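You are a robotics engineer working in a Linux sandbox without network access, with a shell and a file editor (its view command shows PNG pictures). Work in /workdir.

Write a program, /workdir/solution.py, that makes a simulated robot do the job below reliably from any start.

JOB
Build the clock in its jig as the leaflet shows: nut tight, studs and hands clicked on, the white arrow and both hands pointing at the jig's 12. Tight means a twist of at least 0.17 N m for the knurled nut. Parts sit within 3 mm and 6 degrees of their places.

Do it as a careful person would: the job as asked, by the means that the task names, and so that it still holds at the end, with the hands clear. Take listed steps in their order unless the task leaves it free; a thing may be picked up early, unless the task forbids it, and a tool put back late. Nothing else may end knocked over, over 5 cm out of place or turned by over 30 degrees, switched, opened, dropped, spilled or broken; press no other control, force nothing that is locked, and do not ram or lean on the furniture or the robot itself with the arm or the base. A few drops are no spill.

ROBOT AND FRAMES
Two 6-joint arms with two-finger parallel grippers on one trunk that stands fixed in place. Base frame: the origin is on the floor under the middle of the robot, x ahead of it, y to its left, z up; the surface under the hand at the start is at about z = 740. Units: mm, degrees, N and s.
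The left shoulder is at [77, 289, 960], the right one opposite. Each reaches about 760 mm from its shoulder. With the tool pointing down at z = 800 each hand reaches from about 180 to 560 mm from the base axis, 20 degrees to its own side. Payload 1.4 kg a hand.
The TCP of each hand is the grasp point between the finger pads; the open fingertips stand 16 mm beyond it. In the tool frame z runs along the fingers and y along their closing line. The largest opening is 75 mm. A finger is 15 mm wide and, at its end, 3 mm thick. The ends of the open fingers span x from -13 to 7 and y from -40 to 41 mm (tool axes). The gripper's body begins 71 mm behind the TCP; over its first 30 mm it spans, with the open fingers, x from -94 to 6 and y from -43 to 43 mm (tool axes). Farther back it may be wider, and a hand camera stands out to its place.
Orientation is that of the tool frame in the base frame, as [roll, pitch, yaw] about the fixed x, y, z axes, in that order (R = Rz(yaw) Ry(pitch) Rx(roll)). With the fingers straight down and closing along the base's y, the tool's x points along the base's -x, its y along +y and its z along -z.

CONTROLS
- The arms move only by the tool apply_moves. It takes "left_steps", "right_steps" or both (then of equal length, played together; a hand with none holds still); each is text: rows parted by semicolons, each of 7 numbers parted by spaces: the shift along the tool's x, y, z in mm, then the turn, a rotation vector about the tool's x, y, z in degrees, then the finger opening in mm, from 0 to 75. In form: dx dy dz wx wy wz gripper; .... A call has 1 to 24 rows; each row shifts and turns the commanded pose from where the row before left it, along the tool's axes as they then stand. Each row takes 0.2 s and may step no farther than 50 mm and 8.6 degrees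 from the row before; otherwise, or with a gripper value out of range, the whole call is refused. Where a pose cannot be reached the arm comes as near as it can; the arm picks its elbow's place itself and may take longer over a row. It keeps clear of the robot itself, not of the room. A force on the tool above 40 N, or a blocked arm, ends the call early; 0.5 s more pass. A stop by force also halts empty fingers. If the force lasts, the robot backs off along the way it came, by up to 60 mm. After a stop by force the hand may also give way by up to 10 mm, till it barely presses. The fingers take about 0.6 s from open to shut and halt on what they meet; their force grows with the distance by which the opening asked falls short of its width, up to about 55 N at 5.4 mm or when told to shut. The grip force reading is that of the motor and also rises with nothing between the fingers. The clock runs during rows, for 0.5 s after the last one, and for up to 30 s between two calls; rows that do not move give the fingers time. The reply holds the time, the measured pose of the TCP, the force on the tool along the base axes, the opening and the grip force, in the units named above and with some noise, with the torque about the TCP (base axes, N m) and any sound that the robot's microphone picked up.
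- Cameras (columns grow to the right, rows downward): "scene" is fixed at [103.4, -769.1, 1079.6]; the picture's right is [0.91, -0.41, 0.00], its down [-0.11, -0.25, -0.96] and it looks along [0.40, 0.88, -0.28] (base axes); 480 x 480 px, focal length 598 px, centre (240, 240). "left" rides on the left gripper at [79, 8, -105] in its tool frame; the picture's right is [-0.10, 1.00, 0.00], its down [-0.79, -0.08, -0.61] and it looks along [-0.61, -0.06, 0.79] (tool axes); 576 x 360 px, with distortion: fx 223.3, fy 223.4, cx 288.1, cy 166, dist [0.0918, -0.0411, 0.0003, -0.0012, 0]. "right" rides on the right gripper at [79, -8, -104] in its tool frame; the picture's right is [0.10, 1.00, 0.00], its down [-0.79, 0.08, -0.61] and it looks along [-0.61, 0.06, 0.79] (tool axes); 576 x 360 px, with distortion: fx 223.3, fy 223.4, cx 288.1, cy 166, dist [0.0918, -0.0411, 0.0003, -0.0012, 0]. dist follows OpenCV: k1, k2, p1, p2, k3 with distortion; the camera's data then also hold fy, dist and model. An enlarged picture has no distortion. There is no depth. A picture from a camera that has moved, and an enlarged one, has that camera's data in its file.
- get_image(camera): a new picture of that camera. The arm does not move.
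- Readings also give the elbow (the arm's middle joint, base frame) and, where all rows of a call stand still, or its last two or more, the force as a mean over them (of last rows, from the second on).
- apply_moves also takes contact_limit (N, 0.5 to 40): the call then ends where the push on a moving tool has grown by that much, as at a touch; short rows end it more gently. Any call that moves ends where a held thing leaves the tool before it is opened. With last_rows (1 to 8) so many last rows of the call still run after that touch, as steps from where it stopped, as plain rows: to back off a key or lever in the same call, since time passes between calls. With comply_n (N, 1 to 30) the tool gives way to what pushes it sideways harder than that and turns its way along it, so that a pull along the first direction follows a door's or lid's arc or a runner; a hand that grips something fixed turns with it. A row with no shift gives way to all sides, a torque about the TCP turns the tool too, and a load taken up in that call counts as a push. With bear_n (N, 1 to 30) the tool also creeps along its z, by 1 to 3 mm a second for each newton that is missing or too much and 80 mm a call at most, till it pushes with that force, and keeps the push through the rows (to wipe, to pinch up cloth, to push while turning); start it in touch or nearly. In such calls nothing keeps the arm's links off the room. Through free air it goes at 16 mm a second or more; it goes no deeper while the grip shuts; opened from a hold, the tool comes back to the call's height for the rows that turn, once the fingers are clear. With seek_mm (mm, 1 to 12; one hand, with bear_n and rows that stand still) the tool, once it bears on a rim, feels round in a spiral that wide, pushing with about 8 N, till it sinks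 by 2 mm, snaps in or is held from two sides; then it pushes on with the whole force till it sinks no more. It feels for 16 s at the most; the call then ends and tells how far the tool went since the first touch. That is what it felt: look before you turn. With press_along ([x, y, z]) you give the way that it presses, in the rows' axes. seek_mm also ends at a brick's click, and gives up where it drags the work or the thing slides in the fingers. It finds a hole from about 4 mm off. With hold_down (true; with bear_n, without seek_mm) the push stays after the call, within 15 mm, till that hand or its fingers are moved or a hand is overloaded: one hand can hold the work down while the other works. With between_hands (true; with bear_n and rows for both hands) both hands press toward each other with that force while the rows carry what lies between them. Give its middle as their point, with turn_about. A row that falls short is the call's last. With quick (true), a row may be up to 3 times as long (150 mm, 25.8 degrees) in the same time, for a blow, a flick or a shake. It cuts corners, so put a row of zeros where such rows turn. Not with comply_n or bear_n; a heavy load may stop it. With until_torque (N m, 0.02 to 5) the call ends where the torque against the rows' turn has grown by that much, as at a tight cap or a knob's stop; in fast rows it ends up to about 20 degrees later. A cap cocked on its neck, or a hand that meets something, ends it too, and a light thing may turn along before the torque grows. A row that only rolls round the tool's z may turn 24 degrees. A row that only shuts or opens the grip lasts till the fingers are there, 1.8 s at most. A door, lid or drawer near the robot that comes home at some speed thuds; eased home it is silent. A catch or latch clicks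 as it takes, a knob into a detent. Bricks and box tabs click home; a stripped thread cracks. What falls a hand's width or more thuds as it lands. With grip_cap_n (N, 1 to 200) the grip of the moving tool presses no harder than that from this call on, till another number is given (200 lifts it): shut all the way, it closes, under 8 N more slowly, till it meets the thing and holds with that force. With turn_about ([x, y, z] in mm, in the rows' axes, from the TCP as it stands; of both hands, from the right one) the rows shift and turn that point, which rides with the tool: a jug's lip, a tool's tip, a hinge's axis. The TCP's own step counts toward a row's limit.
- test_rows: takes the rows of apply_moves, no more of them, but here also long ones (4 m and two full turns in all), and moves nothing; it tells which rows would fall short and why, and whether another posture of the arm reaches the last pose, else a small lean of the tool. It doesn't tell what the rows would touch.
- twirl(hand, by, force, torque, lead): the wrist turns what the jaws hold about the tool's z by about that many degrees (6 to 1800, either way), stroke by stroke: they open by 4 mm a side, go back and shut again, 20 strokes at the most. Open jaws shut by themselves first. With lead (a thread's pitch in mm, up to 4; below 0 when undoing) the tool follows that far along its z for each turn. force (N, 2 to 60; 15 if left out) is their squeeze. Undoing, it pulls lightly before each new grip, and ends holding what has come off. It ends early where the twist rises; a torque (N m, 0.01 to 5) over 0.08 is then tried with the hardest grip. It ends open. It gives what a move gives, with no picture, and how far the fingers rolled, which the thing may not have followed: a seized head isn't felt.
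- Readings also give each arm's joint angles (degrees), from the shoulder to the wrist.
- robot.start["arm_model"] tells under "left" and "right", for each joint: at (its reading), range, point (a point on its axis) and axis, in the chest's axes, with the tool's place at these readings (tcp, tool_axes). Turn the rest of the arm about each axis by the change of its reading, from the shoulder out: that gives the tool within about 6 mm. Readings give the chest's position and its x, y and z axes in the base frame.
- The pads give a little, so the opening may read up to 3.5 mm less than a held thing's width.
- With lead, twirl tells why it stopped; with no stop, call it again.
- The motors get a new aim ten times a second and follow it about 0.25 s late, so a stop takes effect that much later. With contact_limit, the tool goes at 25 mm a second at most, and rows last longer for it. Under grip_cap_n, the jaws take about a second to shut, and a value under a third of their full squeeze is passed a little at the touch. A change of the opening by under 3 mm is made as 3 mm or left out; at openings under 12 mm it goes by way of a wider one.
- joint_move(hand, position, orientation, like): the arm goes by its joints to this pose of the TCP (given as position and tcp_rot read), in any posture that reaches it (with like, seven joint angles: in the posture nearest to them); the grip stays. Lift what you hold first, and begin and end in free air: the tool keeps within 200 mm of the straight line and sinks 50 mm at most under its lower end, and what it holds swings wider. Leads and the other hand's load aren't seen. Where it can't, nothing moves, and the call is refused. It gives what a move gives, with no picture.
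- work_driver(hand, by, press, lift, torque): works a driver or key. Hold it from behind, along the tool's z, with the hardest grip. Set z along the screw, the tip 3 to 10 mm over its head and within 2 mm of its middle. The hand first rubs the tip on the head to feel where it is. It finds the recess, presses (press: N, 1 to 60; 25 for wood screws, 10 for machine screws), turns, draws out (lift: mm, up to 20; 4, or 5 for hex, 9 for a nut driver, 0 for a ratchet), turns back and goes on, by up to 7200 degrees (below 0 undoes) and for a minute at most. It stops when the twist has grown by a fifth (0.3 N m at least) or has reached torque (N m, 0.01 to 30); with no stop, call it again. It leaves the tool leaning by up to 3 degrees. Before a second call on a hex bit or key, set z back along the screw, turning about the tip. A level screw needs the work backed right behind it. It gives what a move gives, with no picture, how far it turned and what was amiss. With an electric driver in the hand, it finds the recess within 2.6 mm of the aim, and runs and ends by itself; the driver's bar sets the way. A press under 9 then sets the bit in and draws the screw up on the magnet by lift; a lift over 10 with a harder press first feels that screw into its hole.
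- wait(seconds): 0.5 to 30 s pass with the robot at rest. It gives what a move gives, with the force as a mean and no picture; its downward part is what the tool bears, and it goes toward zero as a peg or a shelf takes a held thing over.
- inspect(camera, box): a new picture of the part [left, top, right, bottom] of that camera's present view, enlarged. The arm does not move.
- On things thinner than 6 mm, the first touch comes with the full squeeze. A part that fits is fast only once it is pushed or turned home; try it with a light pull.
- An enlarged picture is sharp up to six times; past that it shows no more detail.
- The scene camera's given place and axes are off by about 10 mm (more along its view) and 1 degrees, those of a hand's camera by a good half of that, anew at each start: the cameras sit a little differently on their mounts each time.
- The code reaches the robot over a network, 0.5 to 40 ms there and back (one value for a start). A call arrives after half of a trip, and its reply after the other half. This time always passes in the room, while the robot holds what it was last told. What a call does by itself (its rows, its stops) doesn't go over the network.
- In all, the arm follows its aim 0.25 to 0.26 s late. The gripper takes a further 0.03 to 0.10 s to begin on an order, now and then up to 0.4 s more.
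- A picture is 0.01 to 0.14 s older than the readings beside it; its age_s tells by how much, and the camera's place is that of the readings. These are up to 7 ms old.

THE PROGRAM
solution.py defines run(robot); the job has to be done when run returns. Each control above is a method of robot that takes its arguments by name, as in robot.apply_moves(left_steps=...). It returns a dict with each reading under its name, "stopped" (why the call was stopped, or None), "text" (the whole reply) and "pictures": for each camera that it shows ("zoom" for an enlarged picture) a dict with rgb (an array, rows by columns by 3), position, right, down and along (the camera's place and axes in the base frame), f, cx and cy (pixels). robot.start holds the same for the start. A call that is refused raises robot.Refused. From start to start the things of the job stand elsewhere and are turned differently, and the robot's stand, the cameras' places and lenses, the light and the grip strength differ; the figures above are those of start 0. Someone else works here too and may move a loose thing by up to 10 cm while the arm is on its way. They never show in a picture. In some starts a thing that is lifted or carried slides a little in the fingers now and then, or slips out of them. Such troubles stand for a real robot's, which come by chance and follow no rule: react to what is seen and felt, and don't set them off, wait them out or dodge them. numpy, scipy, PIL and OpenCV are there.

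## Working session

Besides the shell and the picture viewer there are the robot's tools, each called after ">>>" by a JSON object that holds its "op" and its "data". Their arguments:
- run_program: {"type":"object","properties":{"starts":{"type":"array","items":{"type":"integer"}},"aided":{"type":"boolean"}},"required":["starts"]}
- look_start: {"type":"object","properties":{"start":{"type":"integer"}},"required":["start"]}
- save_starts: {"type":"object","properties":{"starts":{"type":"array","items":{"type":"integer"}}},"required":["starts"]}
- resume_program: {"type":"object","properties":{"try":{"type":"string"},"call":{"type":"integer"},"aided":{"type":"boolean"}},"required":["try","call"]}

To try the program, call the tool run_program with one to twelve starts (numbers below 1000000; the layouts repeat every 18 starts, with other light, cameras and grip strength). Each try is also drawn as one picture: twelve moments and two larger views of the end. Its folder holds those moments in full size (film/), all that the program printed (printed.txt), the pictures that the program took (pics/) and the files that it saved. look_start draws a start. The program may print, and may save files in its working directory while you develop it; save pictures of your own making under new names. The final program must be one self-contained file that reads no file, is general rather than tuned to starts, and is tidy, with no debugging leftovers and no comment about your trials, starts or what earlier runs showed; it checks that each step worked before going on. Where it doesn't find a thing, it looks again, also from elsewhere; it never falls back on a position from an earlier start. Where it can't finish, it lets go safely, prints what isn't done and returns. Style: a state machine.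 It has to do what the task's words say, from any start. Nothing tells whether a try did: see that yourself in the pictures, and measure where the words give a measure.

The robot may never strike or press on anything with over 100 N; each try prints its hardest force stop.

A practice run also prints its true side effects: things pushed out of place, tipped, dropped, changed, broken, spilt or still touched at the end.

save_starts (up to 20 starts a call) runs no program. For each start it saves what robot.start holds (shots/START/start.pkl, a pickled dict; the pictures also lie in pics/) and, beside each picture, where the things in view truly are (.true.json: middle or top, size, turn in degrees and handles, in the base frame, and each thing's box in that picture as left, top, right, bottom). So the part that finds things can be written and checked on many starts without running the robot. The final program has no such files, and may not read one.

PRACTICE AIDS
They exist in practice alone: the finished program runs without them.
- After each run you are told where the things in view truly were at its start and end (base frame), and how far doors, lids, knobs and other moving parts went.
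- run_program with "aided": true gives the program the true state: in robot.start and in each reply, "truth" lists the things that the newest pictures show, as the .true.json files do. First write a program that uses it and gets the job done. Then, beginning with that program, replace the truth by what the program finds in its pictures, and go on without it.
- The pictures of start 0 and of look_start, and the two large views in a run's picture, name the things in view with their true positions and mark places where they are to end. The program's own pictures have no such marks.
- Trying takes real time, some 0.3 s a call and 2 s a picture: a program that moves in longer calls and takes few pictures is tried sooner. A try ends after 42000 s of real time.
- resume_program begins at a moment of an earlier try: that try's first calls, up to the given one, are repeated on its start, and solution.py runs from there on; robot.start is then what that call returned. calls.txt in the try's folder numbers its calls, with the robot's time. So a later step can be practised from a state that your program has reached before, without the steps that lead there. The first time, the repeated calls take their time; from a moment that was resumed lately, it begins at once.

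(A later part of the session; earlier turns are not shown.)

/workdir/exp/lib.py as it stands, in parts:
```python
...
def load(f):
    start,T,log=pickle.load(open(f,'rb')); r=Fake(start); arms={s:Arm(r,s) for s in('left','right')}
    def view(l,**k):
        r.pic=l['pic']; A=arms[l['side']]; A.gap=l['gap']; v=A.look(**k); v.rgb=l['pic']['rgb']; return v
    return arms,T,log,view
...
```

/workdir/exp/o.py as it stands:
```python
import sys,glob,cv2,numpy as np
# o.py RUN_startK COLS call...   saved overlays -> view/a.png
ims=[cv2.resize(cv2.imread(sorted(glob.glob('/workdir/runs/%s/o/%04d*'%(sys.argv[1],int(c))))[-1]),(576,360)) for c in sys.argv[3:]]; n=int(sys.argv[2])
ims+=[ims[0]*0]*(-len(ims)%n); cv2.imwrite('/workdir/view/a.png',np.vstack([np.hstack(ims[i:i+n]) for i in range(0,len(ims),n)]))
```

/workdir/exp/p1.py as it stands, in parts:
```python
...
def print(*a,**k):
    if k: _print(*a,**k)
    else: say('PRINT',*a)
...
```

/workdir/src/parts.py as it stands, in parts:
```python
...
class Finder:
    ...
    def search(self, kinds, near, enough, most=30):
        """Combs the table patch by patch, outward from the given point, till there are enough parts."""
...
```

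```bash
cd /workdir && cat > exp/s1.py <<'E'
import re,glob,sys
for d in sorted(glob.glob('runs/06[0-9]_start*')+glob.glob('runs/07*_start*')):
    try: L=open(d+'/log.txt').read().split('\n')
    except: continue
    kind=None; out={}; last=None
    for i,l in enumerate(L):
        m=re.search(r'checkpoint install (.*?) real',l)
        if m: kind=m.group(1)
        if 'snap' in l and '>>' in l:
            n=[x for x in L[i+1:i+2] if 'settle press' in x]
            if n:
                m=re.search(r'press \[ *0 +0 +(-\d+)\].*F \[(.*?)\]',n[0]); out.setdefault(kind,[]).append('%d/%.0f'%(-int(m.group(1)),float(m.group(2).split()[2])))
            else: out.setdefault(kind,[]).append('-')
    mx=sum('press [  0   0 -27' in l for l in L)
    if out or mx: print(d[5:], 'Q',' '.join(out.get('quarter stud',[])),'| H',' '.join(out.get('hour stud',[])),'|',' '.join(out.get('hour hand',[])+out.get('minute hand',[])),'| again',mx)
E
python3 exp/s1.py; grep -n "STUDS = \|HANDS = \|class Kind" -A3 src/parts.py | head -70
```

```text
062_start13 Q 15/16 11/10 15/13 23/19 | H 15/14 15/12 15/16 15/13 19/16 15/13 15/12 |  | again 0
062_start15 Q 11/10 19/14 19/15 15/13 | H 15/13 19/14 19/15 23/19 15/12 15/11 19/16 |  | again 0
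062_start9 Q 15/12 15/16 15/14 19/15 | H 15/14 15/13 11/9 19/17 11/9 15/12 11/12 19/16 | 7/5 11/10 | again 0
063_start1 Q 15/14 15/13 15/14 15/15 | H 19/17 19/16 19/18 15/15 15/13 19/16 15/13 15/13 | 7/6 7/7 | again 0
063_start2 Q 11/10 15/18 15/15 15/14 | H 15/14 11/10 15/15 11/9 15/14 15/16 11/13 11/13 | 7/5 15/13 | again 0
064_start36 Q 15/11 15/13 19/15 15/14 | H 19/18 11/8 15/13 19/16 19/17 11/10 19/18 15/15 | 7/5 19/16 | again 1
064_start39 Q 19/17 15/14 15/14 15/14 | H 15/12 11/9 15/16 19/16 15/14 - - 15/15 | 11/10 11/7 | again 0
064_start44 Q 15/14 15/9 15/14 19/16 | H 15/13 15/12 19/17 15/12 11/10 15/13 15/13 19/16 | 7/7 11/10 | again 0
064_start52 Q 15/13 15/15 15/14 | H  |  | again 0
065_start40 Q 11/7 15/12 15/11 15/13 | H 15/14 15/13 19/17 19/15 19/16 15/12 15/14 15/14 | 11/10 7/4 | again 0
065_start41 Q 15/13 15/14 11/8 19/18 | H 15/14 15/12 11/8 15/14 15/13 15/12 15/12 15/16 | 15/14 - | again 0
065_start42 Q 15/14 15/15 15/14 19/17 | H 15/13 15/14 15/12 15/14 15/14 15/12 15/15 15/13 - |  | again 0
065_start43 Q 15/12 15/14 15/12 15/13 | H 19/17 19/17 15/13 15/14 19/16 11/8 15/12 15/13 | 7/5 7/7 | again 0
065_start45 Q 15/15 19/17 11/12 15/15 | H 15/12 11/6 11/10 19/18 11/10 15/13 15/12 15/14 | 7/4 11/9 | again 0
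065_start46 Q 11/12 15/11 15/13 15/14 | H 15/13 15/14 15/13 11/9 19/15 19/16 11/8 7/9 |  | again 0
065_start47 Q 15/13 15/12 15/14 19/15 | H 15/13 15/15 19/16 19/16 19/14 15/10 15/10 15/13 | 11/10 7/5 | again 1
065_start48 Q 15/12 15/15 15/14 15/14 | H 15/12 15/15 19/17 15/14 19/17 15/14 15/16 15/14 | 11/11 - | again 0
065_start49 Q 15/14 19/17 15/12 15/13 | H 15/12 19/18 11/10 19/18 23/18 19/15 19/16 19/17 | 11/9 7/5 | again 0
065_start51 Q 11/9 15/10 15/11 15/11 | H 15/14 19/16 19/15 15/11 15/13 19/14 15/14 19/16 | 7/6 7/4 | again 0
065_start52 Q 15/12 15/13 15/14 11/12 | H 11/12 15/14 15/13 15/16 11/8 15/14 19/17 15/12 | 7/6 7/8 | again 0
065_start53 Q 15/11 15/12 15/13 15/14 | H 15/12 19/18 15/10 15/15 15/15 19/17 15/13 11/12 15/14 | 7/8 7/6 | again 0
068_start55 Q 15/14 15/15 11/9 15/11 | H 15/14 15/16 15/13 19/19 15/14 15/14 15/15 15/13 | 11/11 15/15 | again 0
068_start56 Q 11/11 11/10 15/14 15/14 | H 15/16 15/15 11/10 11/10 15/16 15/15 11/10 15/16 | 11/10 11/11 | again 0
068_start57 Q 15/13 15/12 15/14 11/8 | H 15/15 15/14 15/15 15/12 15/13 15/15 19/16 19/19 | 7/4 11/10 | again 0
068_start58 Q 11/7 15/12 15/13 15/14 | H 19/17 15/15 15/13 15/13 19/18 15/12 19/16 11/9 | 15/14 11/9 | again 0
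068_start59 Q 11/10 15/11 15/13 15/15 | H 15/13 15/15 19/18 15/11 15/14 7/7 11/12 19/18 | 7/6 7/7 | again 0
068_start60 Q 15/13 19/18 15/13 11/10 | H 15/15 15/12 15/14 15/12 15/13 11/10 15/14 11/12 | - 7/9 | again 0
068_start61 Q 19/16 15/13 11/8 11/10 | H 7/3 19/16 15/15 15/13 11/10 11/9 15/12 11/10 | 15/12 - | again 0
068_start62 Q 15/12 19/17 19/15 15/12 | H 15/12 15/15 15/12 15/13 15/13 19/16 15/13 15/13 | 7/6 7/4 | again 0
068_start63 Q 15/12 19/16 15/12 15/14 | H 19/18 15/14 15/15 15/16 15/11 19/17 11/11 15/14 | 11/8 7/6 | again 0
068_start64 Q 19/15 15/13 15/13 15/14 | H 15/12 15/14 15/11 11/10 15/14 15/15 15/13 15/15 | 11/10 - | again 0
068_start65 Q 19/14 15/13 19/14 19/14 | H 19/16 15/14 15/13 15/12 19/17 15/12 11/9 19/17 | 11/9 15/14 | again 0
070_start66 Q 19/18 15/11 11/10 15/15 | H 15/12 15/14 11/9 11/9 19/16 15/15 19/19 15/16 | 7/6 11/8 | again 0
070_start67 Q 15/12 15/15 15/11 15/11 | H 15/13 19/16 15/13 15/15 19/16 19/15 19/16 15/14 | 7/5 7/6 | again 0
070_start68 Q 15/12 15/12 19/15 15/12 | H 15/12 15/13 15/12 19/15 19/16 15/12 11/10 15/14 | 15/11 7/4 | again 0
070_start69 Q 15/12 15/11 15/14 15/13 | H 15/13 19/17 15/14 15/12 19/15 19/17 15/13 15/11 | 11/11 11/10 | again 0
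070_start70 Q 15/13 15/13 15/13 15/14 | H 15/14 19/18 15/16 11/10 15/12 19/17 11/11 15/12 | 7/5 15/16 | again 0
070_start71 Q 11/10 11/10 19/16 15/14 | H 15/12 15/15 15/15 15/13 15/14 19/17 15/14 11/10 | 11/11 11/10 | again 0
070_start72 Q 15/11 11/8 15/13 15/13 | H 15/14 11/8 11/11 19/17 19/16 15/13 15/12 15/14 | 7/5 15/12 | again 0
070_start73 Q 11/11 15/13 15/15 19/17 | H 15/13 15/14 15/13 15/12 15/13 19/17 15/13 15/14 | 11/11 7/7 | again 0
070_start74 Q 15/14 15/15 15/14 19/18 | H 15/15 15/13 15/16 15/12 |  | again 0
070_start75 Q 7/8 15/13 15/14 15/13 | H 15/13 15/15 15/14 15/13 15/15 11/10 11/9 15/15 | 15/14 - | again 0
070_start76 Q 11/10 15/11 15/11 15/14 | H 19/17 15/12 15/13 15/12 19/15 15/15 15/14 15/13 | 11/8 11/10 | again 0
070_start77 Q - 15/12 11/11 15/14 | H 15/15 15/13 7/3 19/16 15/12 15/13 11/11 15/13 | 7/6 11/11 | again 0
072_start78 Q 15/15 19/16 19/17 11/10 | H 19/17 15/13 15/15 15/13 15/12 11/11 15/14 15/13 | 11/12 15/12 | again 0
072_start79 Q 15/15 15/13 15/13 15/15 | H 15/15 19/17 15/13 15/16 15/14 19/17 19/18 15/13 | 15/14 11/10 | again 0
072_start80 Q 15/13 19/18 15/12 15/11 | H 15/14 15/11 15/14 15/14 15/13 15/13 15/14 15/12 | 15/14 7/5 | again 0
072_start81 Q 15/13 11/10 7/6 11/11 | H 15/13 15/13 11/10 15/14 15/13 19/18 19/19 15/14 | 15/13 11/10 | again 0
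072_start82 Q 15/14 11/10 15/14 11/9 | H 15/13 15/14 19/16 15/14 15/13 15/14 15/14 15/13 15/12 | - - | again 0
072_start83 Q  | H  |  | again 3
072_start84 Q 15/13 15/14 19/16 11/12 | H 15/12 15/14 15/15 19/16 11/10 15/15 15/15 15/13 | 7/6 7/6 | again 0
072_start85 Q 15/13 19/14 11/9 15/14 | H 15/13 15/12 15/14 19/16 15/14 19/16 15/14 15/13 | 11/8 11/10 | again 0
072_start86 Q 11/11 15/14 15/12 15/12 | H 7/5 19/17 15/14 19/16 15/12 15/13 15/14 7/7 | 11/8 15/14 | again 0
072_start87 Q 15/14 15/12 15/13 15/12 | H 19/17 19/17 15/12 15/12 19/15 19/17 15/10 19/16 | 7/6 7/4 | again 0
072_start88 Q 19/17 15/16 11/11 15/14 | H 15/13 15/14 15/14 15/14 19/16 15/13 15/13 15/13 | 7/5 - | again 0
072_start89 Q 15/13 15/14 15/12 15/14 | H 15/11 19/17 15/12 15/12 15/12 15/13 15/14 15/13 | 15/12 7/6 | again 0
6:class Kind:
7-    name: str
8-    shape: Shape
9-    colour: tuple           # in Lab
--
78:QUARTER_STUDS = Kind('quarter stud', QUARTER_STUD, BRASS, 16, 3, 40, PEG, 3.5, 0.7, 4, (0, 40, 90, 180), snaps=True)
79:HOUR_STUDS = Kind('hour stud', HOUR_STUD, WHITE, 12, 3, 40, PEG, 3.5, 0.7, 8, (0, 50, 90, 180), snaps=True)
80:HOUR_HANDS = Kind('hour hand', HOUR_HAND, (68, 30, 46), 15, 3, 40, 16, 5, 0.7, pointed=True, snaps=True)
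81:MINUTE_HANDS = Kind('minute hand', MINUTE_HAND, (92, -22, 68), 15, 3, 40, 7, 4.5, 0.7, pointed=True, snaps=True)
82:STUDS, HANDS = (QUARTER_STUDS, HOUR_STUDS), (HOUR_HANDS, MINUTE_HANDS)
83-KINDS = (MOVEMENTS, *HANDS, GASKETS, WASHERS, NUTS, *STUDS)
84-
85-
```

```bash
cd /workdir && python3 - <<'E'
import json,glob
f=glob.glob('shots/11/**/*scene*.true.json',recursive=True)[0]
d=json.load(open(f))
for t in (d if isinstance(d,list) else d.get('things',d)):
    print(str(t)[:150])
E
ls runs/072_start83/o | awk -F. '{print $1}' | tr '\n' ' ' | cut -c1-100; python3 exp/o.py 072_start83 3 688 693 700 707 712 941
```

```text
{'name': 'clock jig', 'centre': [418.0, 140.0, 764.0], 'size': [200.0, 240.0, 48.0], 'yaw': -90.0, 'tilt': 0, 'foot_top_z': [740.0, 788.0], 'box': [21
{'name': 'clock movement', 'centre': [440.0, -55.0, 777.0], 'size': [56.0, 72.0, 56.0], 'yaw': -9.0, 'tilt': 0, 'foot_top_z': [749.0, 805.0], 'box': [
{'name': 'rubber gasket', 'centre': [313.0, -276.0, 759.0], 'size': [28.0, 27.0, 4.0], 'yaw': -89.0, 'tilt': 0, 'foot_top_z': [757.0, 761.0], 'box': [
{'name': 'poured clock face', 'centre': [369.0, 503.0, 782.0], 'size': [200.0, 200.0, 6.0], 'yaw': -93.0, 'tilt': 0, 'foot_top_z': [779.0, 785.0], 'bo
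{'name': 'brass washer', 'centre': [248.0, -278.0, 758.0], 'size': [24.0, 23.0, 2.0], 'yaw': -89.0, 'tilt': 0, 'foot_top_z': [757.0, 759.0], 'box': [2
{'name': 'knurled nut', 'centre': [415.0, -147.0, 754.0], 'size': [22.0, 21.0, 10.0], 'yaw': -13.0, 'tilt': 0, 'foot_top_z': [749.0, 759.0], 'box': [3
{'name': 'quarter stud', 'centre': [200.0, -62.0, 757.0], 'size': [16.0, 16.0, 15.0], 'yaw': -65.0, 'tilt': 0, 'foot_top_z': [749.0, 764.0]}
{'name': 'hour stud', 'centre': [272.0, -133.0, 759.0], 'size': [12.0, 12.0, 15.0], 'yaw': -89.0, 'tilt': 0, 'foot_top_z': [751.0, 767.0], 'box': [250
{'name': 'hour stud', 'centre': [317.0, -176.0, 759.0], 'size': [12.0, 12.0, 15.0], 'yaw': -89.0, 'tilt': 0, 'foot_top_z': [751.0, 767.0], 'box': [289
{'name': 'quarter stud', 'centre': [193.0, -254.0, 748.0], 'size': [16.0, 16.0, 15.0], 'yaw': 29.0, 'tilt': 0, 'foot_top_z': [740.0, 755.0]}
{'name': 'hour stud', 'centre': [290.0, -27.0, 746.0], 'size': [12.0, 12.0, 15.0], 'yaw': 146.0, 'tilt': 92, 'foot_top_z': [737.0, 755.0], 'box': [240
{'name': 'hour stud', 'centre': [192.0, 46.0, 746.0], 'size': [12.0, 12.0, 15.0], 'yaw': 169.0, 'tilt': 92, 'foot_top_z': [740.0, 752.0]}
{'name': 'quarter stud', 'centre': [273.0, -177.0, 759.0], 'size': [16.0, 16.0, 15.0], 'yaw': -89.0, 'tilt': 0, 'foot_top_z': [751.0, 767.0], 'box': [
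{'name': 'hour stud', 'centre': [318.0, -220.0, 759.0], 'size': [12.0, 12.0, 15.0], 'yaw': -89.0, 'tilt': 0, 'foot_top_z': [751.0, 767.0], 'box': [302
{'name': 'hour stud', 'centre': [274.0, 19.0, 746.0], 'size': [12.0, 12.0, 15.0], 'yaw': -139.0, 'tilt': 92, 'foot_top_z': [740.0, 752.0], 'box': [222
{'name': 'quarter stud', 'centre': [316.0, -132.0, 759.0], 'size': [16.0, 16.0, 15.0], 'yaw': -89.0, 'tilt': 0, 'foot_top_z': [751.0, 767.0], 'box': [
0007OPEN_FINGERS 0010JIG 0011JIG 0014JIG 0017FACE 0018FACE 0021LEAFLET 0022LEAFLET 0025FACE 0029FACE
```

View /workdir/view/a.png

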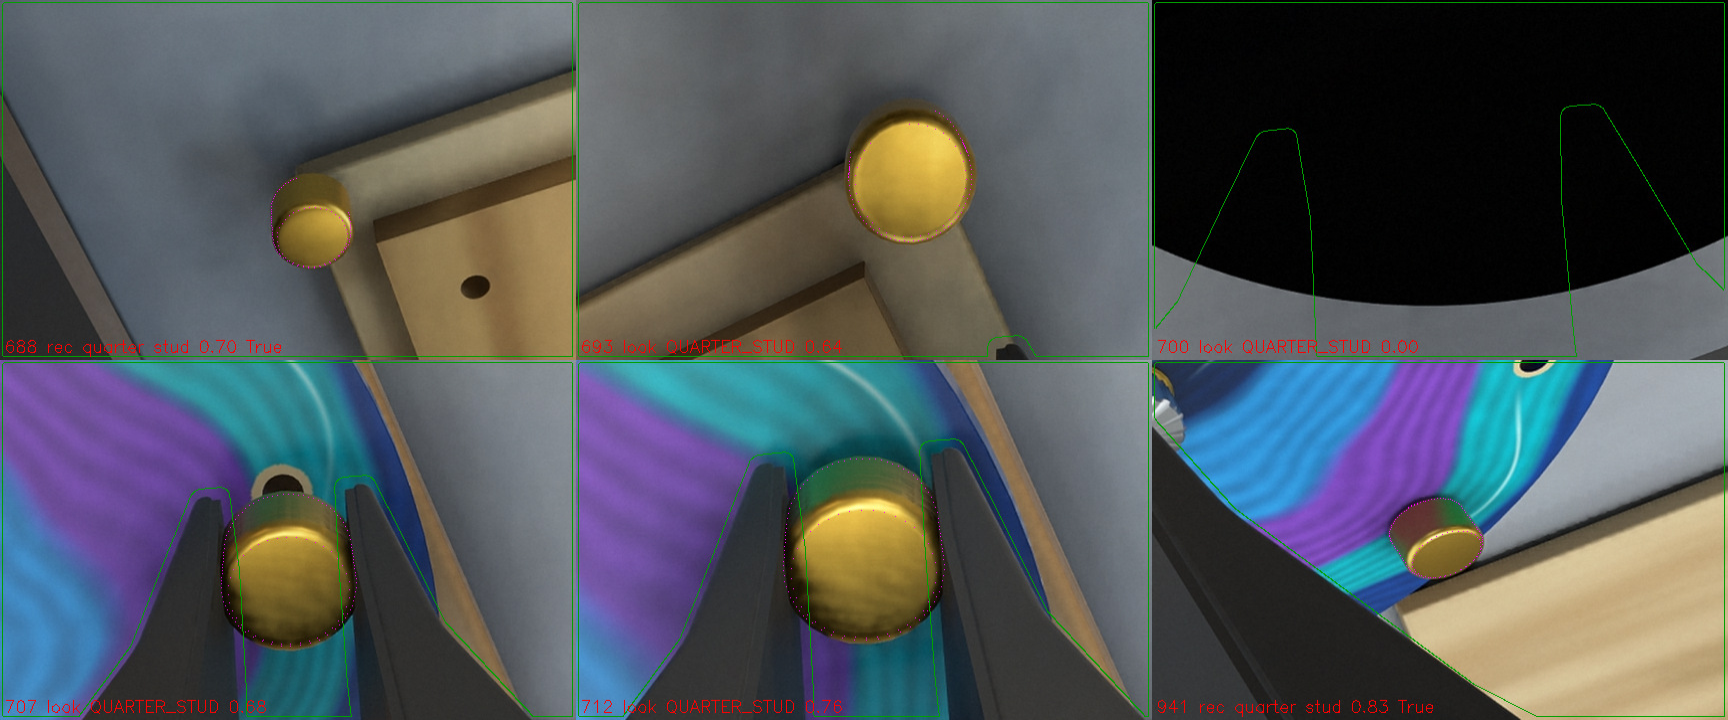

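```bash
cd /workdir && cat src/parts.py src/cell.py
```

```text
# ---------------------------------------------------------------- loose parts

@dataclasses.dataclass(eq=False)
class Kind:
    name: str
    shape: Shape
    colour: tuple           # in Lab
    width: float            # between the fingers
    low: float              # height of the fingertips above its underside
    squeeze: float
    entry: float            # how far above its seat it first meets the hole or the shaft
    home: float             # how far above its seat it is surely in
    proud: float            # how far above its seat it may be left
    count: int = 1
    leans: tuple = (0,)     # the ways in which it can lie
    pointed: bool = False   # it has a 12 of its own
    snaps: bool = False
    plain: float = 1.0      # how well its outline shows on the dark movement

    @property
    def body(self):
        return self.shape.solids[0].corners

    @property
    def middle(self):
        return (self.body.min(axis=0) + self.body.max(axis=0)) / 2

    @property
    def foot(self):
        return self.shape.corners[:, 2].min() * UP

    @property
    def slides(self):
        """Whether it slides down the shaft by itself."""
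        return not (self.snaps or self.pointed)

    @property
    def opening(self):
        return self.width + 14

    def stances(self):
        """Its poses on a flat top, with the middle of its body over the origin."""
        poses = [rz(yaw) @ ry(lean) @ shift(*-self.middle) for lean in self.leans
                 for yaw in range(0, 360, 8 if self.pointed else 20 if lean % 180 else 360)]
        return [raised(pose, -lowest(pose, self.shape.corners)) for pose in poses]

    def stance(self, pose):
        """The yaw and the lean of a part, taken as one of its ways of lying if that is near."""
        lean = min(self.leans, key=lambda lean: abs(lean - lean_of(pose)))
        if abs(lean - lean_of(pose)) > 12 and not self.pointed:
            lean = 5 * round(lean_of(pose) / 5)
        return bearing(pose[:, 2]) if lean % 180 else bearing(pose[:, 1]) - 90, lean

    def lying(self, pose, yaw, lean):
        """The pose with this yaw and lean that keeps the middle of the body where it is."""
        return shift(*apply(pose, self.middle)) @ rz(yaw) @ ry(lean) @ shift(*-self.middle)

    def merit(self, match):
        return match.evidence * match.score * (0.75 if self.stance(match.pose)[1] % 90 else 1)

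    def is_home(self, step):
        return step is not None and step[2] < self.proud and np.hypot(*step[3:5]) < 3.5

    def has_colour(self, tint, leeway=1.0):
        chroma, wanted = np.hypot(*tint[1:]), np.hypot(*self.colour[1:])
        if wanted < 20:
            return chroma < 17 * leeway and abs(tint[0] - self.colour[0]) < 50 * leeway
        return chroma > 0.45 * wanted / leeway and abs(bearing(tint[1:]) - bearing(self.colour[1:])) < 22 * leeway


WHITE, BRASS = (100, 0, 2), (80, 0, 54)
MOVEMENTS = Kind('movement', MOVEMENT, (15, 0, -2), 8, 23, 50, NEST_TOP - PLATE_TOP, 4.5, 3, pointed=True)
GASKETS = Kind('gasket', GASKET, (50, 0, -8), 26.5, -3, 18, 40, 16, 3, plain=0.75)
WASHERS = Kind('washer', WASHER, BRASS, 24, -3.5, 20, 30, 8, 3)
NUTS = Kind('nut', NUT, WHITE, 21.5, 2.5, 40, 22, 3, 6.5, leans=(0, 90))
QUARTER_STUDS = Kind('quarter stud', QUARTER_STUD, BRASS, 16, 3, 40, PEG, 3.5, 0.7, 4, (0, 40, 90, 180), snaps=True)
HOUR_STUDS = Kind('hour stud', HOUR_STUD, WHITE, 12, 3, 40, PEG, 3.5, 0.7, 8, (0, 50, 90, 180), snaps=True)
HOUR_HANDS = Kind('hour hand', HOUR_HAND, (68, 30, 46), 15, 3, 40, 16, 5, 0.7, pointed=True, snaps=True)
MINUTE_HANDS = Kind('minute hand', MINUTE_HAND, (92, -22, 68), 15, 3, 40, 7, 4.5, 0.7, pointed=True, snaps=True)
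STUDS, HANDS = (QUARTER_STUDS, HOUR_STUDS), (HOUR_HANDS, MINUTE_HANDS)
KINDS = (MOVEMENTS, *HANDS, GASKETS, WASHERS, NUTS, *STUDS)


class Part(Thing):
    def __init__(self, kind, match):
        super().__init__(kind.name, kind.shape, match.pose)
        self.kind, self.score = kind, match.score
        self.seated = self.balked = False

    def middle(self):
        return apply(self.pose, self.kind.middle)


class Finder:
    """Finds the loose parts, and tells how each one lies."""

    def __init__(self, cell):
        self.cell = cell
        self.sides = collections.deque([(0, -10), (50, 5), (-50, 5)])

    def parts(self, kind):
        return [thing for thing in self.cell.things if thing.shape is kind.shape]

    def missing(self):
        return [kind for kind in KINDS if len(self.parts(kind)) < kind.count]

    def guesses(self, kind, spot):
        cell = self.cell
        poses = [shift(*spot[:2], cell.support([spot])[0]) @ stance for stance in kind.stances()]
        holes = [cell.tray.pose @ hole for hole in RACK_HOLES] + [cell.face.pose @ hole for hole in FACE_HOLES]
        for hole in holes:
            if kind in STUDS and apart(at(hole), spot) < 9:
                poses[0] = shift(*spot[:2], hole[2, 3])
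        return poses

    def recognise(self, arm, kind, spot, radius, part=None):
        """The best fit of a part of this kind near the spot, if it is good enough."""
        guesses = ([part.pose] if part else []) + self.guesses(kind, spot)
        view = self.cell.look(arm, kind.shape, guesses[0], radius + 8 + 30 * kind.pointed, part)
        spread = [4, 4, 5, 8, 8, 6] if kind is MOVEMENTS else [4, 4, 1, 0.3, 0.3, 6]
        step = max(1.1, radius / 13)
        starts = scan(view, kind.shape, guesses, radius, step, 5, SAME)
        for guess in (*guesses[:2], guesses[-1]):
            starts += scan(view, kind.shape, [guess], radius, step, 1, SAME)
        match = max((fit(view, kind.shape, start, spread) for start in starts + guesses[:1]), key=kind.merit)
        if kind is not MOVEMENTS and 0.3 < match.score < 0.75:
            match = max(match, *self.slanted(view, kind, match.pose), key=kind.merit)
        if kind is MOVEMENTS:
            pose = fit(view, kind.shape, match.pose, spread, (20, 15, 10, 7, 5, 3)).pose
            match = fit(view, kind.shape, view.facing(pose, LETTERING, 90, 0.25, SPINDLE)[0], spread)
        return match if self.credible(view, kind, match, 0.4 if part else 0.7) else None

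    @staticmethod
    def slanted(view, kind, pose):
        """Fits near this pose at any slant, as the part may be propped up on something."""
        if kind.pointed:
            guesses = [pose @ rz(yaw) @ ry(pitch) @ rx(roll)
                       for yaw in (-6, 0, 6) for pitch in (-10, 0, 10) for roll in range(-45, 46, 15)]
        else:
            guesses = [pose] + [kind.lying(pose, yaw, lean)
                                for lean in range(20, min(max(kind.leans) + 50, 180), 20) for yaw in range(0, 360, 20)]
        for start in [pose] + scan(view, kind.shape, guesses, 4, 0.8, 4, SAME):
            free = fit(view, kind.shape, start, [4, 4, 2, 25, 25, 10], (10, 10, 7, 7, 5, 3)).pose
            if not kind.pointed or lean_of(free) < 8:
                free = kind.lying(free, *kind.stance(free))
            yield fit(view, kind.shape, free, [4, 4, 1, 0.3, 0.3, 6])

    @staticmethod
    def credible(view, kind, match, seen):
        odd = 0.12 * (kind.stance(match.pose)[1] % 90 > 0)
        return (match.score > (0.57 if kind.pointed else 0.47) + odd and match.weakest > 0.28 + odd and match.seen > seen
                and kind.has_colour(view.tint(apply(match.pose, kind.body))))

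    def rivals(self, point, margin):
        """The things that are thought to take up this point."""
        return [thing for thing in self.cell.things
                if thing.distance([point])[0] < (margin if isinstance(thing, Part) else -1)]

    def add(self, arm, kind, spot):
        """Notes a part that is made out near the spot, in place of what was made out there less well."""
        cell = self.cell
        match = self.recognise(arm, kind, spot, 4 + 0.7 * kind.shape.radius)
        if match and np.ptp(cell.support([spot, Part(kind, match).middle()])) > 2:
            match = max(match, self.recognise(arm, kind, Part(kind, match).middle(), 10) or match, key=kind.merit)
        if match:
            rivals = self.rivals(Part(kind, match).middle(), 3)
            if all(rival.score < match.score for rival in rivals):
                cell.things = [thing for thing in cell.things if thing not in rivals] + [Part(kind, match)]

    def examine(self, arm, part):
        """Looks closely where the part was last seen, steeply if it lay on its side; forgets it if it is gone."""
        for turn, tilt in ((0, -10 if part.kind.stance(part.pose)[1] % 180 else 10), (50 * arm.outward, 15)):
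            self.cell.face_toward(arm, part.middle(), 210, turn + self.sides[0][0] / 2, tilt)
            if match := self.recognise(arm, part.kind, part.middle(), 18, part):
                part.pose = match.pose
                break
        if not match or sum(apart(other.middle(), part.middle()) < 8 for other in self.parts(part.kind)) > 1:
            self.cell.things.remove(part)
        return part in self.cell.things

    def comb(self, arm, point, kinds):
        """Takes a closer look at each spot round the point that has the size and colour of a missing part."""
        view = arm.look(point, 250)
        view.cover(LEAFLET, self.cell.leaflet.pose, 8)
        for kind in kinds:
            size, height = np.ptp(kind.body[:, 0]) / 2, kind.middle[2] + 3
            rounds = view.rounds((size + 1) * view.scale(point))[:20 if kind in STUDS else 3]
            for pixel in (*rounds, *view.blobs(kind.colour, (size + 2) * view.scale(point))[:12]):
                ray = np.array([view.ground(pixel, TABLE + height + rise) for rise in range(50, -1, -1)])
                spot = ray[np.argmax(self.cell.support(ray) > ray[:, 2] - height - 0.5)]
                if (len(self.parts(kind)) < kind.count + 2 * (kind in STUDS) and spot[0] > 130
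                        and all(rival.score < 0.6 and rival.shape is not kind.shape for rival in self.rivals(spot, 4))
                        and kind.has_colour(view.tint(spot + circle(0.7 * size, 0)), 1.15)):
                    self.add(arm, kind, spot)

    def search(self, kinds, near, enough, most=30):
        """Combs the table patch by patch, outward from the given point, till there are enough parts."""
        cell, (turn, tilt) = self.cell, self.sides[0]
        self.sides.rotate()
        patches = [apply(cell.tray.pose, [x, y, 0]) for x in (-45, 160) for y in range(-180, 800, 200)]
        patches += [apply(cell.tray.pose, [310, y, 0]) for y in (-180, 20)]
        patches = [[*near[:2], TABLE]] + [patch for patch in patches if apart(patch, near) > 50]
        for point in np.array(sorted(patches, key=lambda patch: apart(patch, near))[:most]):
            if not enough():
                arm = cell.nearer(point)
                cell.face_toward(arm, point, 330, turn - bearing(point - at(arm.foot)) / 2, tilt)
                self.comb(arm, point, kinds)

    def search_missing(self, near, most):
        self.search(self.missing(), near, lambda: not self.missing(), most)


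# ---------------------------------------------------------------- the table and what stands on it

CARRY = TABLE + 105         # above everything that stands on the table

Landmark = collections.namedtuple('Landmark', 'shape height yaws')
LANDMARKS = {
    'tray': Landmark(TRAY, 0, range(-44, 45, 4)),
    'jig': Landmark(JIG, 0, range(0, 360, 6)),
    'face': Landmark(FACE, STAND_TOP, range(0, 30, 5)),
    'stand': Landmark(STAND, 0, range(-90, 90, 4)),
    'leaflet': Landmark(LEAFLET, 0, range(-24, 25, 3)),
}


class Displaced(Trouble):
    """A big thing is not where it was last seen."""


class Thing:
    """Something on the table, where it was last seen, and what is mounted on it."""

    def __init__(self, name, shape, pose):
        self.name, self.shape, self.pose, self.mounted = name, shape, pose, []
        self.score = 1.0        # how well it was made out

    def move(self, pose):
        for thing in self.mounted:
            thing.move(pose @ inverse(self.pose) @ thing.pose)
        self.pose = pose

    def distance(self, points):
        return self.shape.distance(apply(inverse(self.pose), points))

    def studs(self):
        return [thing for thing in self.mounted if thing.shape in (QUARTER_STUD, HOUR_STUD)]

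    def figure(self):
        """Its shape together with the studs on it, as they hide its holes."""
        studs = [(round(stud.shape.corners[0, 0]), *at(inverse(self.pose) @ stud.pose)[:2].round(1))
                 for stud in self.studs()]
        return studded_face(*studs) if studs else self.shape


class Cell:
    """Both arms and the things between which they move."""

    def __init__(self, robot):
        self.left, self.right = self.arms = [Arm(robot, side) for side in ('left', 'right')]
        self.calibration = Calibration(self.arms)
        self.things = []
        self.tray = self.jig = self.face = self.stand = self.leaflet = None

    def snaps(self):
        return sum(arm.snaps for arm in self.arms)

    def nearer(self, point):
        return self.left if point[1] > 20 else self.right

    def support(self, points):
        """The height of the top on which a loose part would lie at each point."""
        heights = np.full(len(points), TABLE)
        for thing in (self.tray, self.jig, self.face, self.stand, *self.jig.mounted):
            local = apply(inverse(thing.pose), points)
            for solid in (solid for solid in thing.shape.solids if solid not in SHAFT):
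                local[:, 2] = top = solid.corners[-1, 2]
                heights = np.maximum(heights, (solid.distance(local) < 0.01) * (thing.pose[2, 3] + top))
        return heights

    def clearance(self, shape, pose, but=()):
        """The least distance between this shape and anything else."""
        points = apply(pose, shape.cloud)
        least = points[:, 2].min() - TABLE
        for thing in self.things:
            near = np.linalg.norm(points - apply(thing.pose, thing.shape.middle), axis=1) < thing.shape.radius + 30
            if near.any() and thing not in but:
                inside = shape.distance(apply(inverse(pose) @ thing.pose, thing.shape.cloud)).min()
                least = min(least, min(inside, thing.distance(points[near]).min()) - 15 * (thing is self.leaflet))
        return least

    def clear(self, arm, joints, gap, margin, but=()):
        """Whether the arm at these joints has that much room round the gripper."""
        return (arm.trunk_room(joints, gap) > 7 and arm.outward * joints[0] > -72
                and self.clearance(gripper(round(gap)), arm.pose(joints), [*but, arm.load]) >= margin
                and self.clearance(WRIST, arm.true_foot() @ links(joints + arm.errors[:6])[3]) >= 12)

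    def free(self, arm, pose, gap, margin, but=()):
        joints = arm.solve(pose)
        return room(joints) >= 0 and self.clear(arm, joints, gap, margin, but)

    def take_to(self, arm, pose, floor=CARRY):
        for tuck in (0, 0.3, 0.6, 1):
            path = arm.way(pose, floor, tuck)
            if all(self.clear(arm, joints, arm.gap, 8) for joints in path[1:-2]):
                break
        arm.travel(self.lowered(arm, path) if arm.load else path)

    def lowered(self, arm, path):
        """The path brought down near what lies below it, so that a part that slips out does not fall far."""
        held, poses = inverse(arm.pose()) @ arm.load.pose, [arm.pose(joints) for joints in path]

        def roomy(pose):
            return self.free(arm, pose, arm.gap, 30) and self.clearance(arm.load.shape, pose @ held, [arm.load]) >= 25

        drops = np.array([10 * len(list(itertools.takewhile(roomy, (raised(pose, -d) for d in range(10, 121, 10)))))
                          for pose in poses])
        drops = np.min([drops, np.roll(drops, 1), np.roll(drops, -1)], axis=0)
        return path[:1] + [arm.solve(raised(pose, -drop)) for pose, drop in zip(poses, drops)][1:-2] + path[-2:]

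    def park(self, arm):
        rest = shift(230, 470 * arm.outward, 990) @ pointing(45 * arm.outward, 0)
        if np.linalg.norm(at(arm.pose()) - at(rest)) > 60:
            self.take_to(arm, rest, CARRY + 20)

    def go(self, arm, pose, floor=CARRY):
        """Takes this arm to the pose, once the other one is out of its way."""
        self.park(self.right if arm is self.left else self.left)
        self.take_to(arm, pose, floor)

    def viewpoint(self, arm, point, distance, turn=0, tilt=0, roll=0):
        """A pose in which the camera faces the point, as nearly as it can from the given side."""
        straight, nearer = bearing(point - at(arm.foot)), np.array([[max(point[0] - 80, 148), *point[1:]]])
        ranges = range(-120, 121, 15), range(-55, 51, 5), range((distance - 210) // 40 * -40, 241, 40)
        changes = sorted(itertools.product(*ranges), key=lambda by: abs(by[0]) / 2 + abs(by[1]) + max(by[2] / 4, -by[2]))
        for more_turn, more_tilt, farther in changes:
            axes = pointing(straight + turn + more_turn, tilt + more_tilt) @ rx(roll)
            pose = shift(*point) @ axes @ shift(*(np.array([0.4, 0, -0.92]) * (distance + farther) - at(arm.mount)))
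            if (pose[2, 3] > CARRY and room(arm.solve_roughly(pose)) > 0
                    and not TRUNK.hides(nearer, at(pose @ arm.mount)).any() and self.free(arm, pose, OPEN, 20)):
                return pose
        raise Trouble(f'the {arm.side} camera has no view of {np.round(point)}')

    def face_toward(self, arm, point, *side):
        arm.opening = OPEN
        self.go(arm, self.viewpoint(arm, point, *side))

    def look(self, arm, shape, pose, margin, but=None):
        """A picture of this shape's place that knows which other things stand in front of it."""
        view = arm.look(apply(pose, shape.middle), 2 * (shape.radius + margin))
        others = [thing for thing in self.things if not but or thing not in (but, *but.studs())]
        for thing in others + [Thing('trunk', TRUNK, shift(8))]:
            local = inverse(thing.pose)
            points, eye = apply(local @ pose, shape.cloud), apply(local, at(view.eye))
            view.screens += [(solid, thing.pose) for solid in thing.shape.solids if solid.hides(points, eye, 0.6).any()]
        return view

    def refit(self, arm, thing, radius=8, yaws=(0,)):
        """Where a big thing stands as this arm sees it now, which cancels what is left of its errors."""
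        if thing.shape is MOVEMENT:     # it has little play in its nest, whose edges look much like its own
            place = inverse(self.jig.pose) @ thing.pose
            guess = self.refit(arm, self.jig) @ place
            view = self.look(arm, MOVEMENT, guess, 10, thing)
            return locate(view, MOVEMENT, [guess], 3, [1, 1, 0.1, 0.05, 0.05, 2]).pose
        for _ in range(2):
            view = self.look(arm, thing.shape, thing.pose, radius - 0.1 * thing.shape.radius, thing)
            match = locate(view, thing.figure(), [thing.pose @ rz(yaw) for yaw in yaws], radius, [4, 4, 3, 1, 1, 2], 2)
            if match.score > 0.42 and match.seen > 0.2:
                thing.move(level(match.pose, thing.pose[2, 3]))
                return match.pose
        raise Displaced(f'the {thing.name} is not where it was')


# ---------------------------------------------------------------- survey

def sight_fingers(cell, arm):
    """Finds how the camera sits on its mount from a picture of the open fingers."""
    arm.opening = OPEN
    for x, y in ((330, 330), (380, 150), (300, 430)):
        cell.go(arm, shift(x, y * arm.outward, CARRY + 50) @ pointing(0, 0))
        view = arm.look(apply(arm.pose(), [7, 0, 0]), 85, masked=False)
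        guesses = [shift(*view.eye[:3, 2] * depth) @ view.tool for depth in range(-27, 28, 3)]
        match = locate(view, OPEN_FINGERS, guesses, 20, ERROR_SPREAD[6:12], slide=view.eye)
        if match.score > 0.7:
            return cell.calibration.add(view, None, match)
    raise Trouble(f'the {arm.side} camera does not make out its fingers')


def discover(cell, arm, name, near, but=None):
    """Looks over the table, from one place after another, till the landmark shows."""
    shape, height, yaws = LANDMARKS[name]
    wide = shape in (LEAFLET, STAND)
    spread = [20, 20, 3, 0.5, 0.5, 5] if wide else [20, 20, 15, 4, 4, 5]
    for x, y, turn in ((0, 0, 0), (-60, -130, 20), (-60, 130, -20), (90, 0, 50), (0, -300, 0), (0, 300, 0)):
        spot = shift(near[0] + x, near[1] + y, TABLE + height)
        cell.face_toward(arm, at(spot), 430, turn, 20 * (shape is LEAFLET))
        view = cell.look(arm, shape, spot, 1000, but)
        match = locate(view, shape, [spot @ rz(yaw) for yaw in yaws], 200, spread, 10)
        view = cell.look(arm, shape, match.pose, 10, but)
        match = best_of(fit(view, shape, match.pose @ rz(yaw), spread, (12, 10, 8, 6, 4, 3, 2, 2))
                        for yaw in range(0, 360, 90 if shape is JIG else 360))
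        if match.score > (0.45 if shape is LEAFLET else 0.55) and match.seen > (0.28 if wide or but else 0.6):
            return view, match
    raise Trouble(f'the {name} is nowhere to be seen')


def add_landmark(cell, arm, name, near):
    view, match = discover(cell, arm, name, near)
    thing = Thing(name, LANDMARKS[name].shape, level(match.pose, TABLE + LANDMARKS[name].height))
    cell.things.append(thing)
    if thing.shape not in (LEAFLET, STAND):
        cell.calibration.add(view, thing, match)
    return thing


def sight(cell, arm, thing, *sides):
    """More pictures of a landmark, to calibrate the arm by; each side is distance, turn, tilt and roll."""
    for side in sides:
        middle = apply(thing.pose, thing.shape.middle / 2)
        cell.face_toward(arm, middle, *side)
        view = arm.look(middle, 250)
        match = locate(view, thing.shape, [thing.pose @ rz(yaw) for yaw in (0, -4, -2, 2, 4)], 45, [10, 10, 10, 3, 3, 3])
        match = fit(view, thing.shape, match.pose, [10, 10, 10, 3, 3, 3])
        if match.score > 0.55 and match.seen > 0.5:
            cell.calibration.add(view, thing, match)


def survey(cell):
    """Finds the landmarks, working outward from the jig, and calibrates both arms on them."""
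    left, right = cell.arms
    cell.things, cell.calibration = [], Calibration(cell.arms)
    for arm in cell.arms:
        arm.anchor()
    sight_fingers(cell, left)
    cell.jig = add_landmark(cell, left, 'jig', at(left.foot) + [440, -110, 0])
    sight(cell, left, cell.jig, (330, 40, 10))
    cell.face = add_landmark(cell, left, 'face', at(cell.jig.pose) + [-40, 320, 0])
    cell.leaflet = add_landmark(cell, left, 'leaflet', at(cell.jig.pose) + [200, 0, 0])
    sight(cell, left, cell.face, (230, 80, 0, 10), (280, -30, -15, -10), (220, -70, 25))
    cell.stand = add_landmark(cell, left, 'stand', at(cell.face.pose))
    sight(cell, left, cell.jig, (230, -90, 5, 10), (220, -20, 30, -10), (300, 10, -15), (230, 90, 15))
    cell.tray = add_landmark(cell, left, 'tray', at(cell.jig.pose) + [-100, -280, 0])
    sight(cell, left, cell.tray, (240, 60, 10), (240, -50, 20))
    sight_fingers(cell, right)
    view, match = discover(cell, right, 'tray', at(cell.tray.pose), cell.tray)
    cell.calibration.add(view, cell.tray, match)
    sight(cell, right, cell.tray, (300, 50, 10), (230, 100, 5, 10), (260, 20, -20, -10), (220, -30, 25), (230, -95, 10))
    sight(cell, right, cell.jig, (260, -40, 20), (260, 40, 20))
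    for arm in cell.arms:
        if cell.calibration.agreeing(arm) < 6:
            raise Trouble(f'the pictures of the {arm.side} camera do not agree')
```

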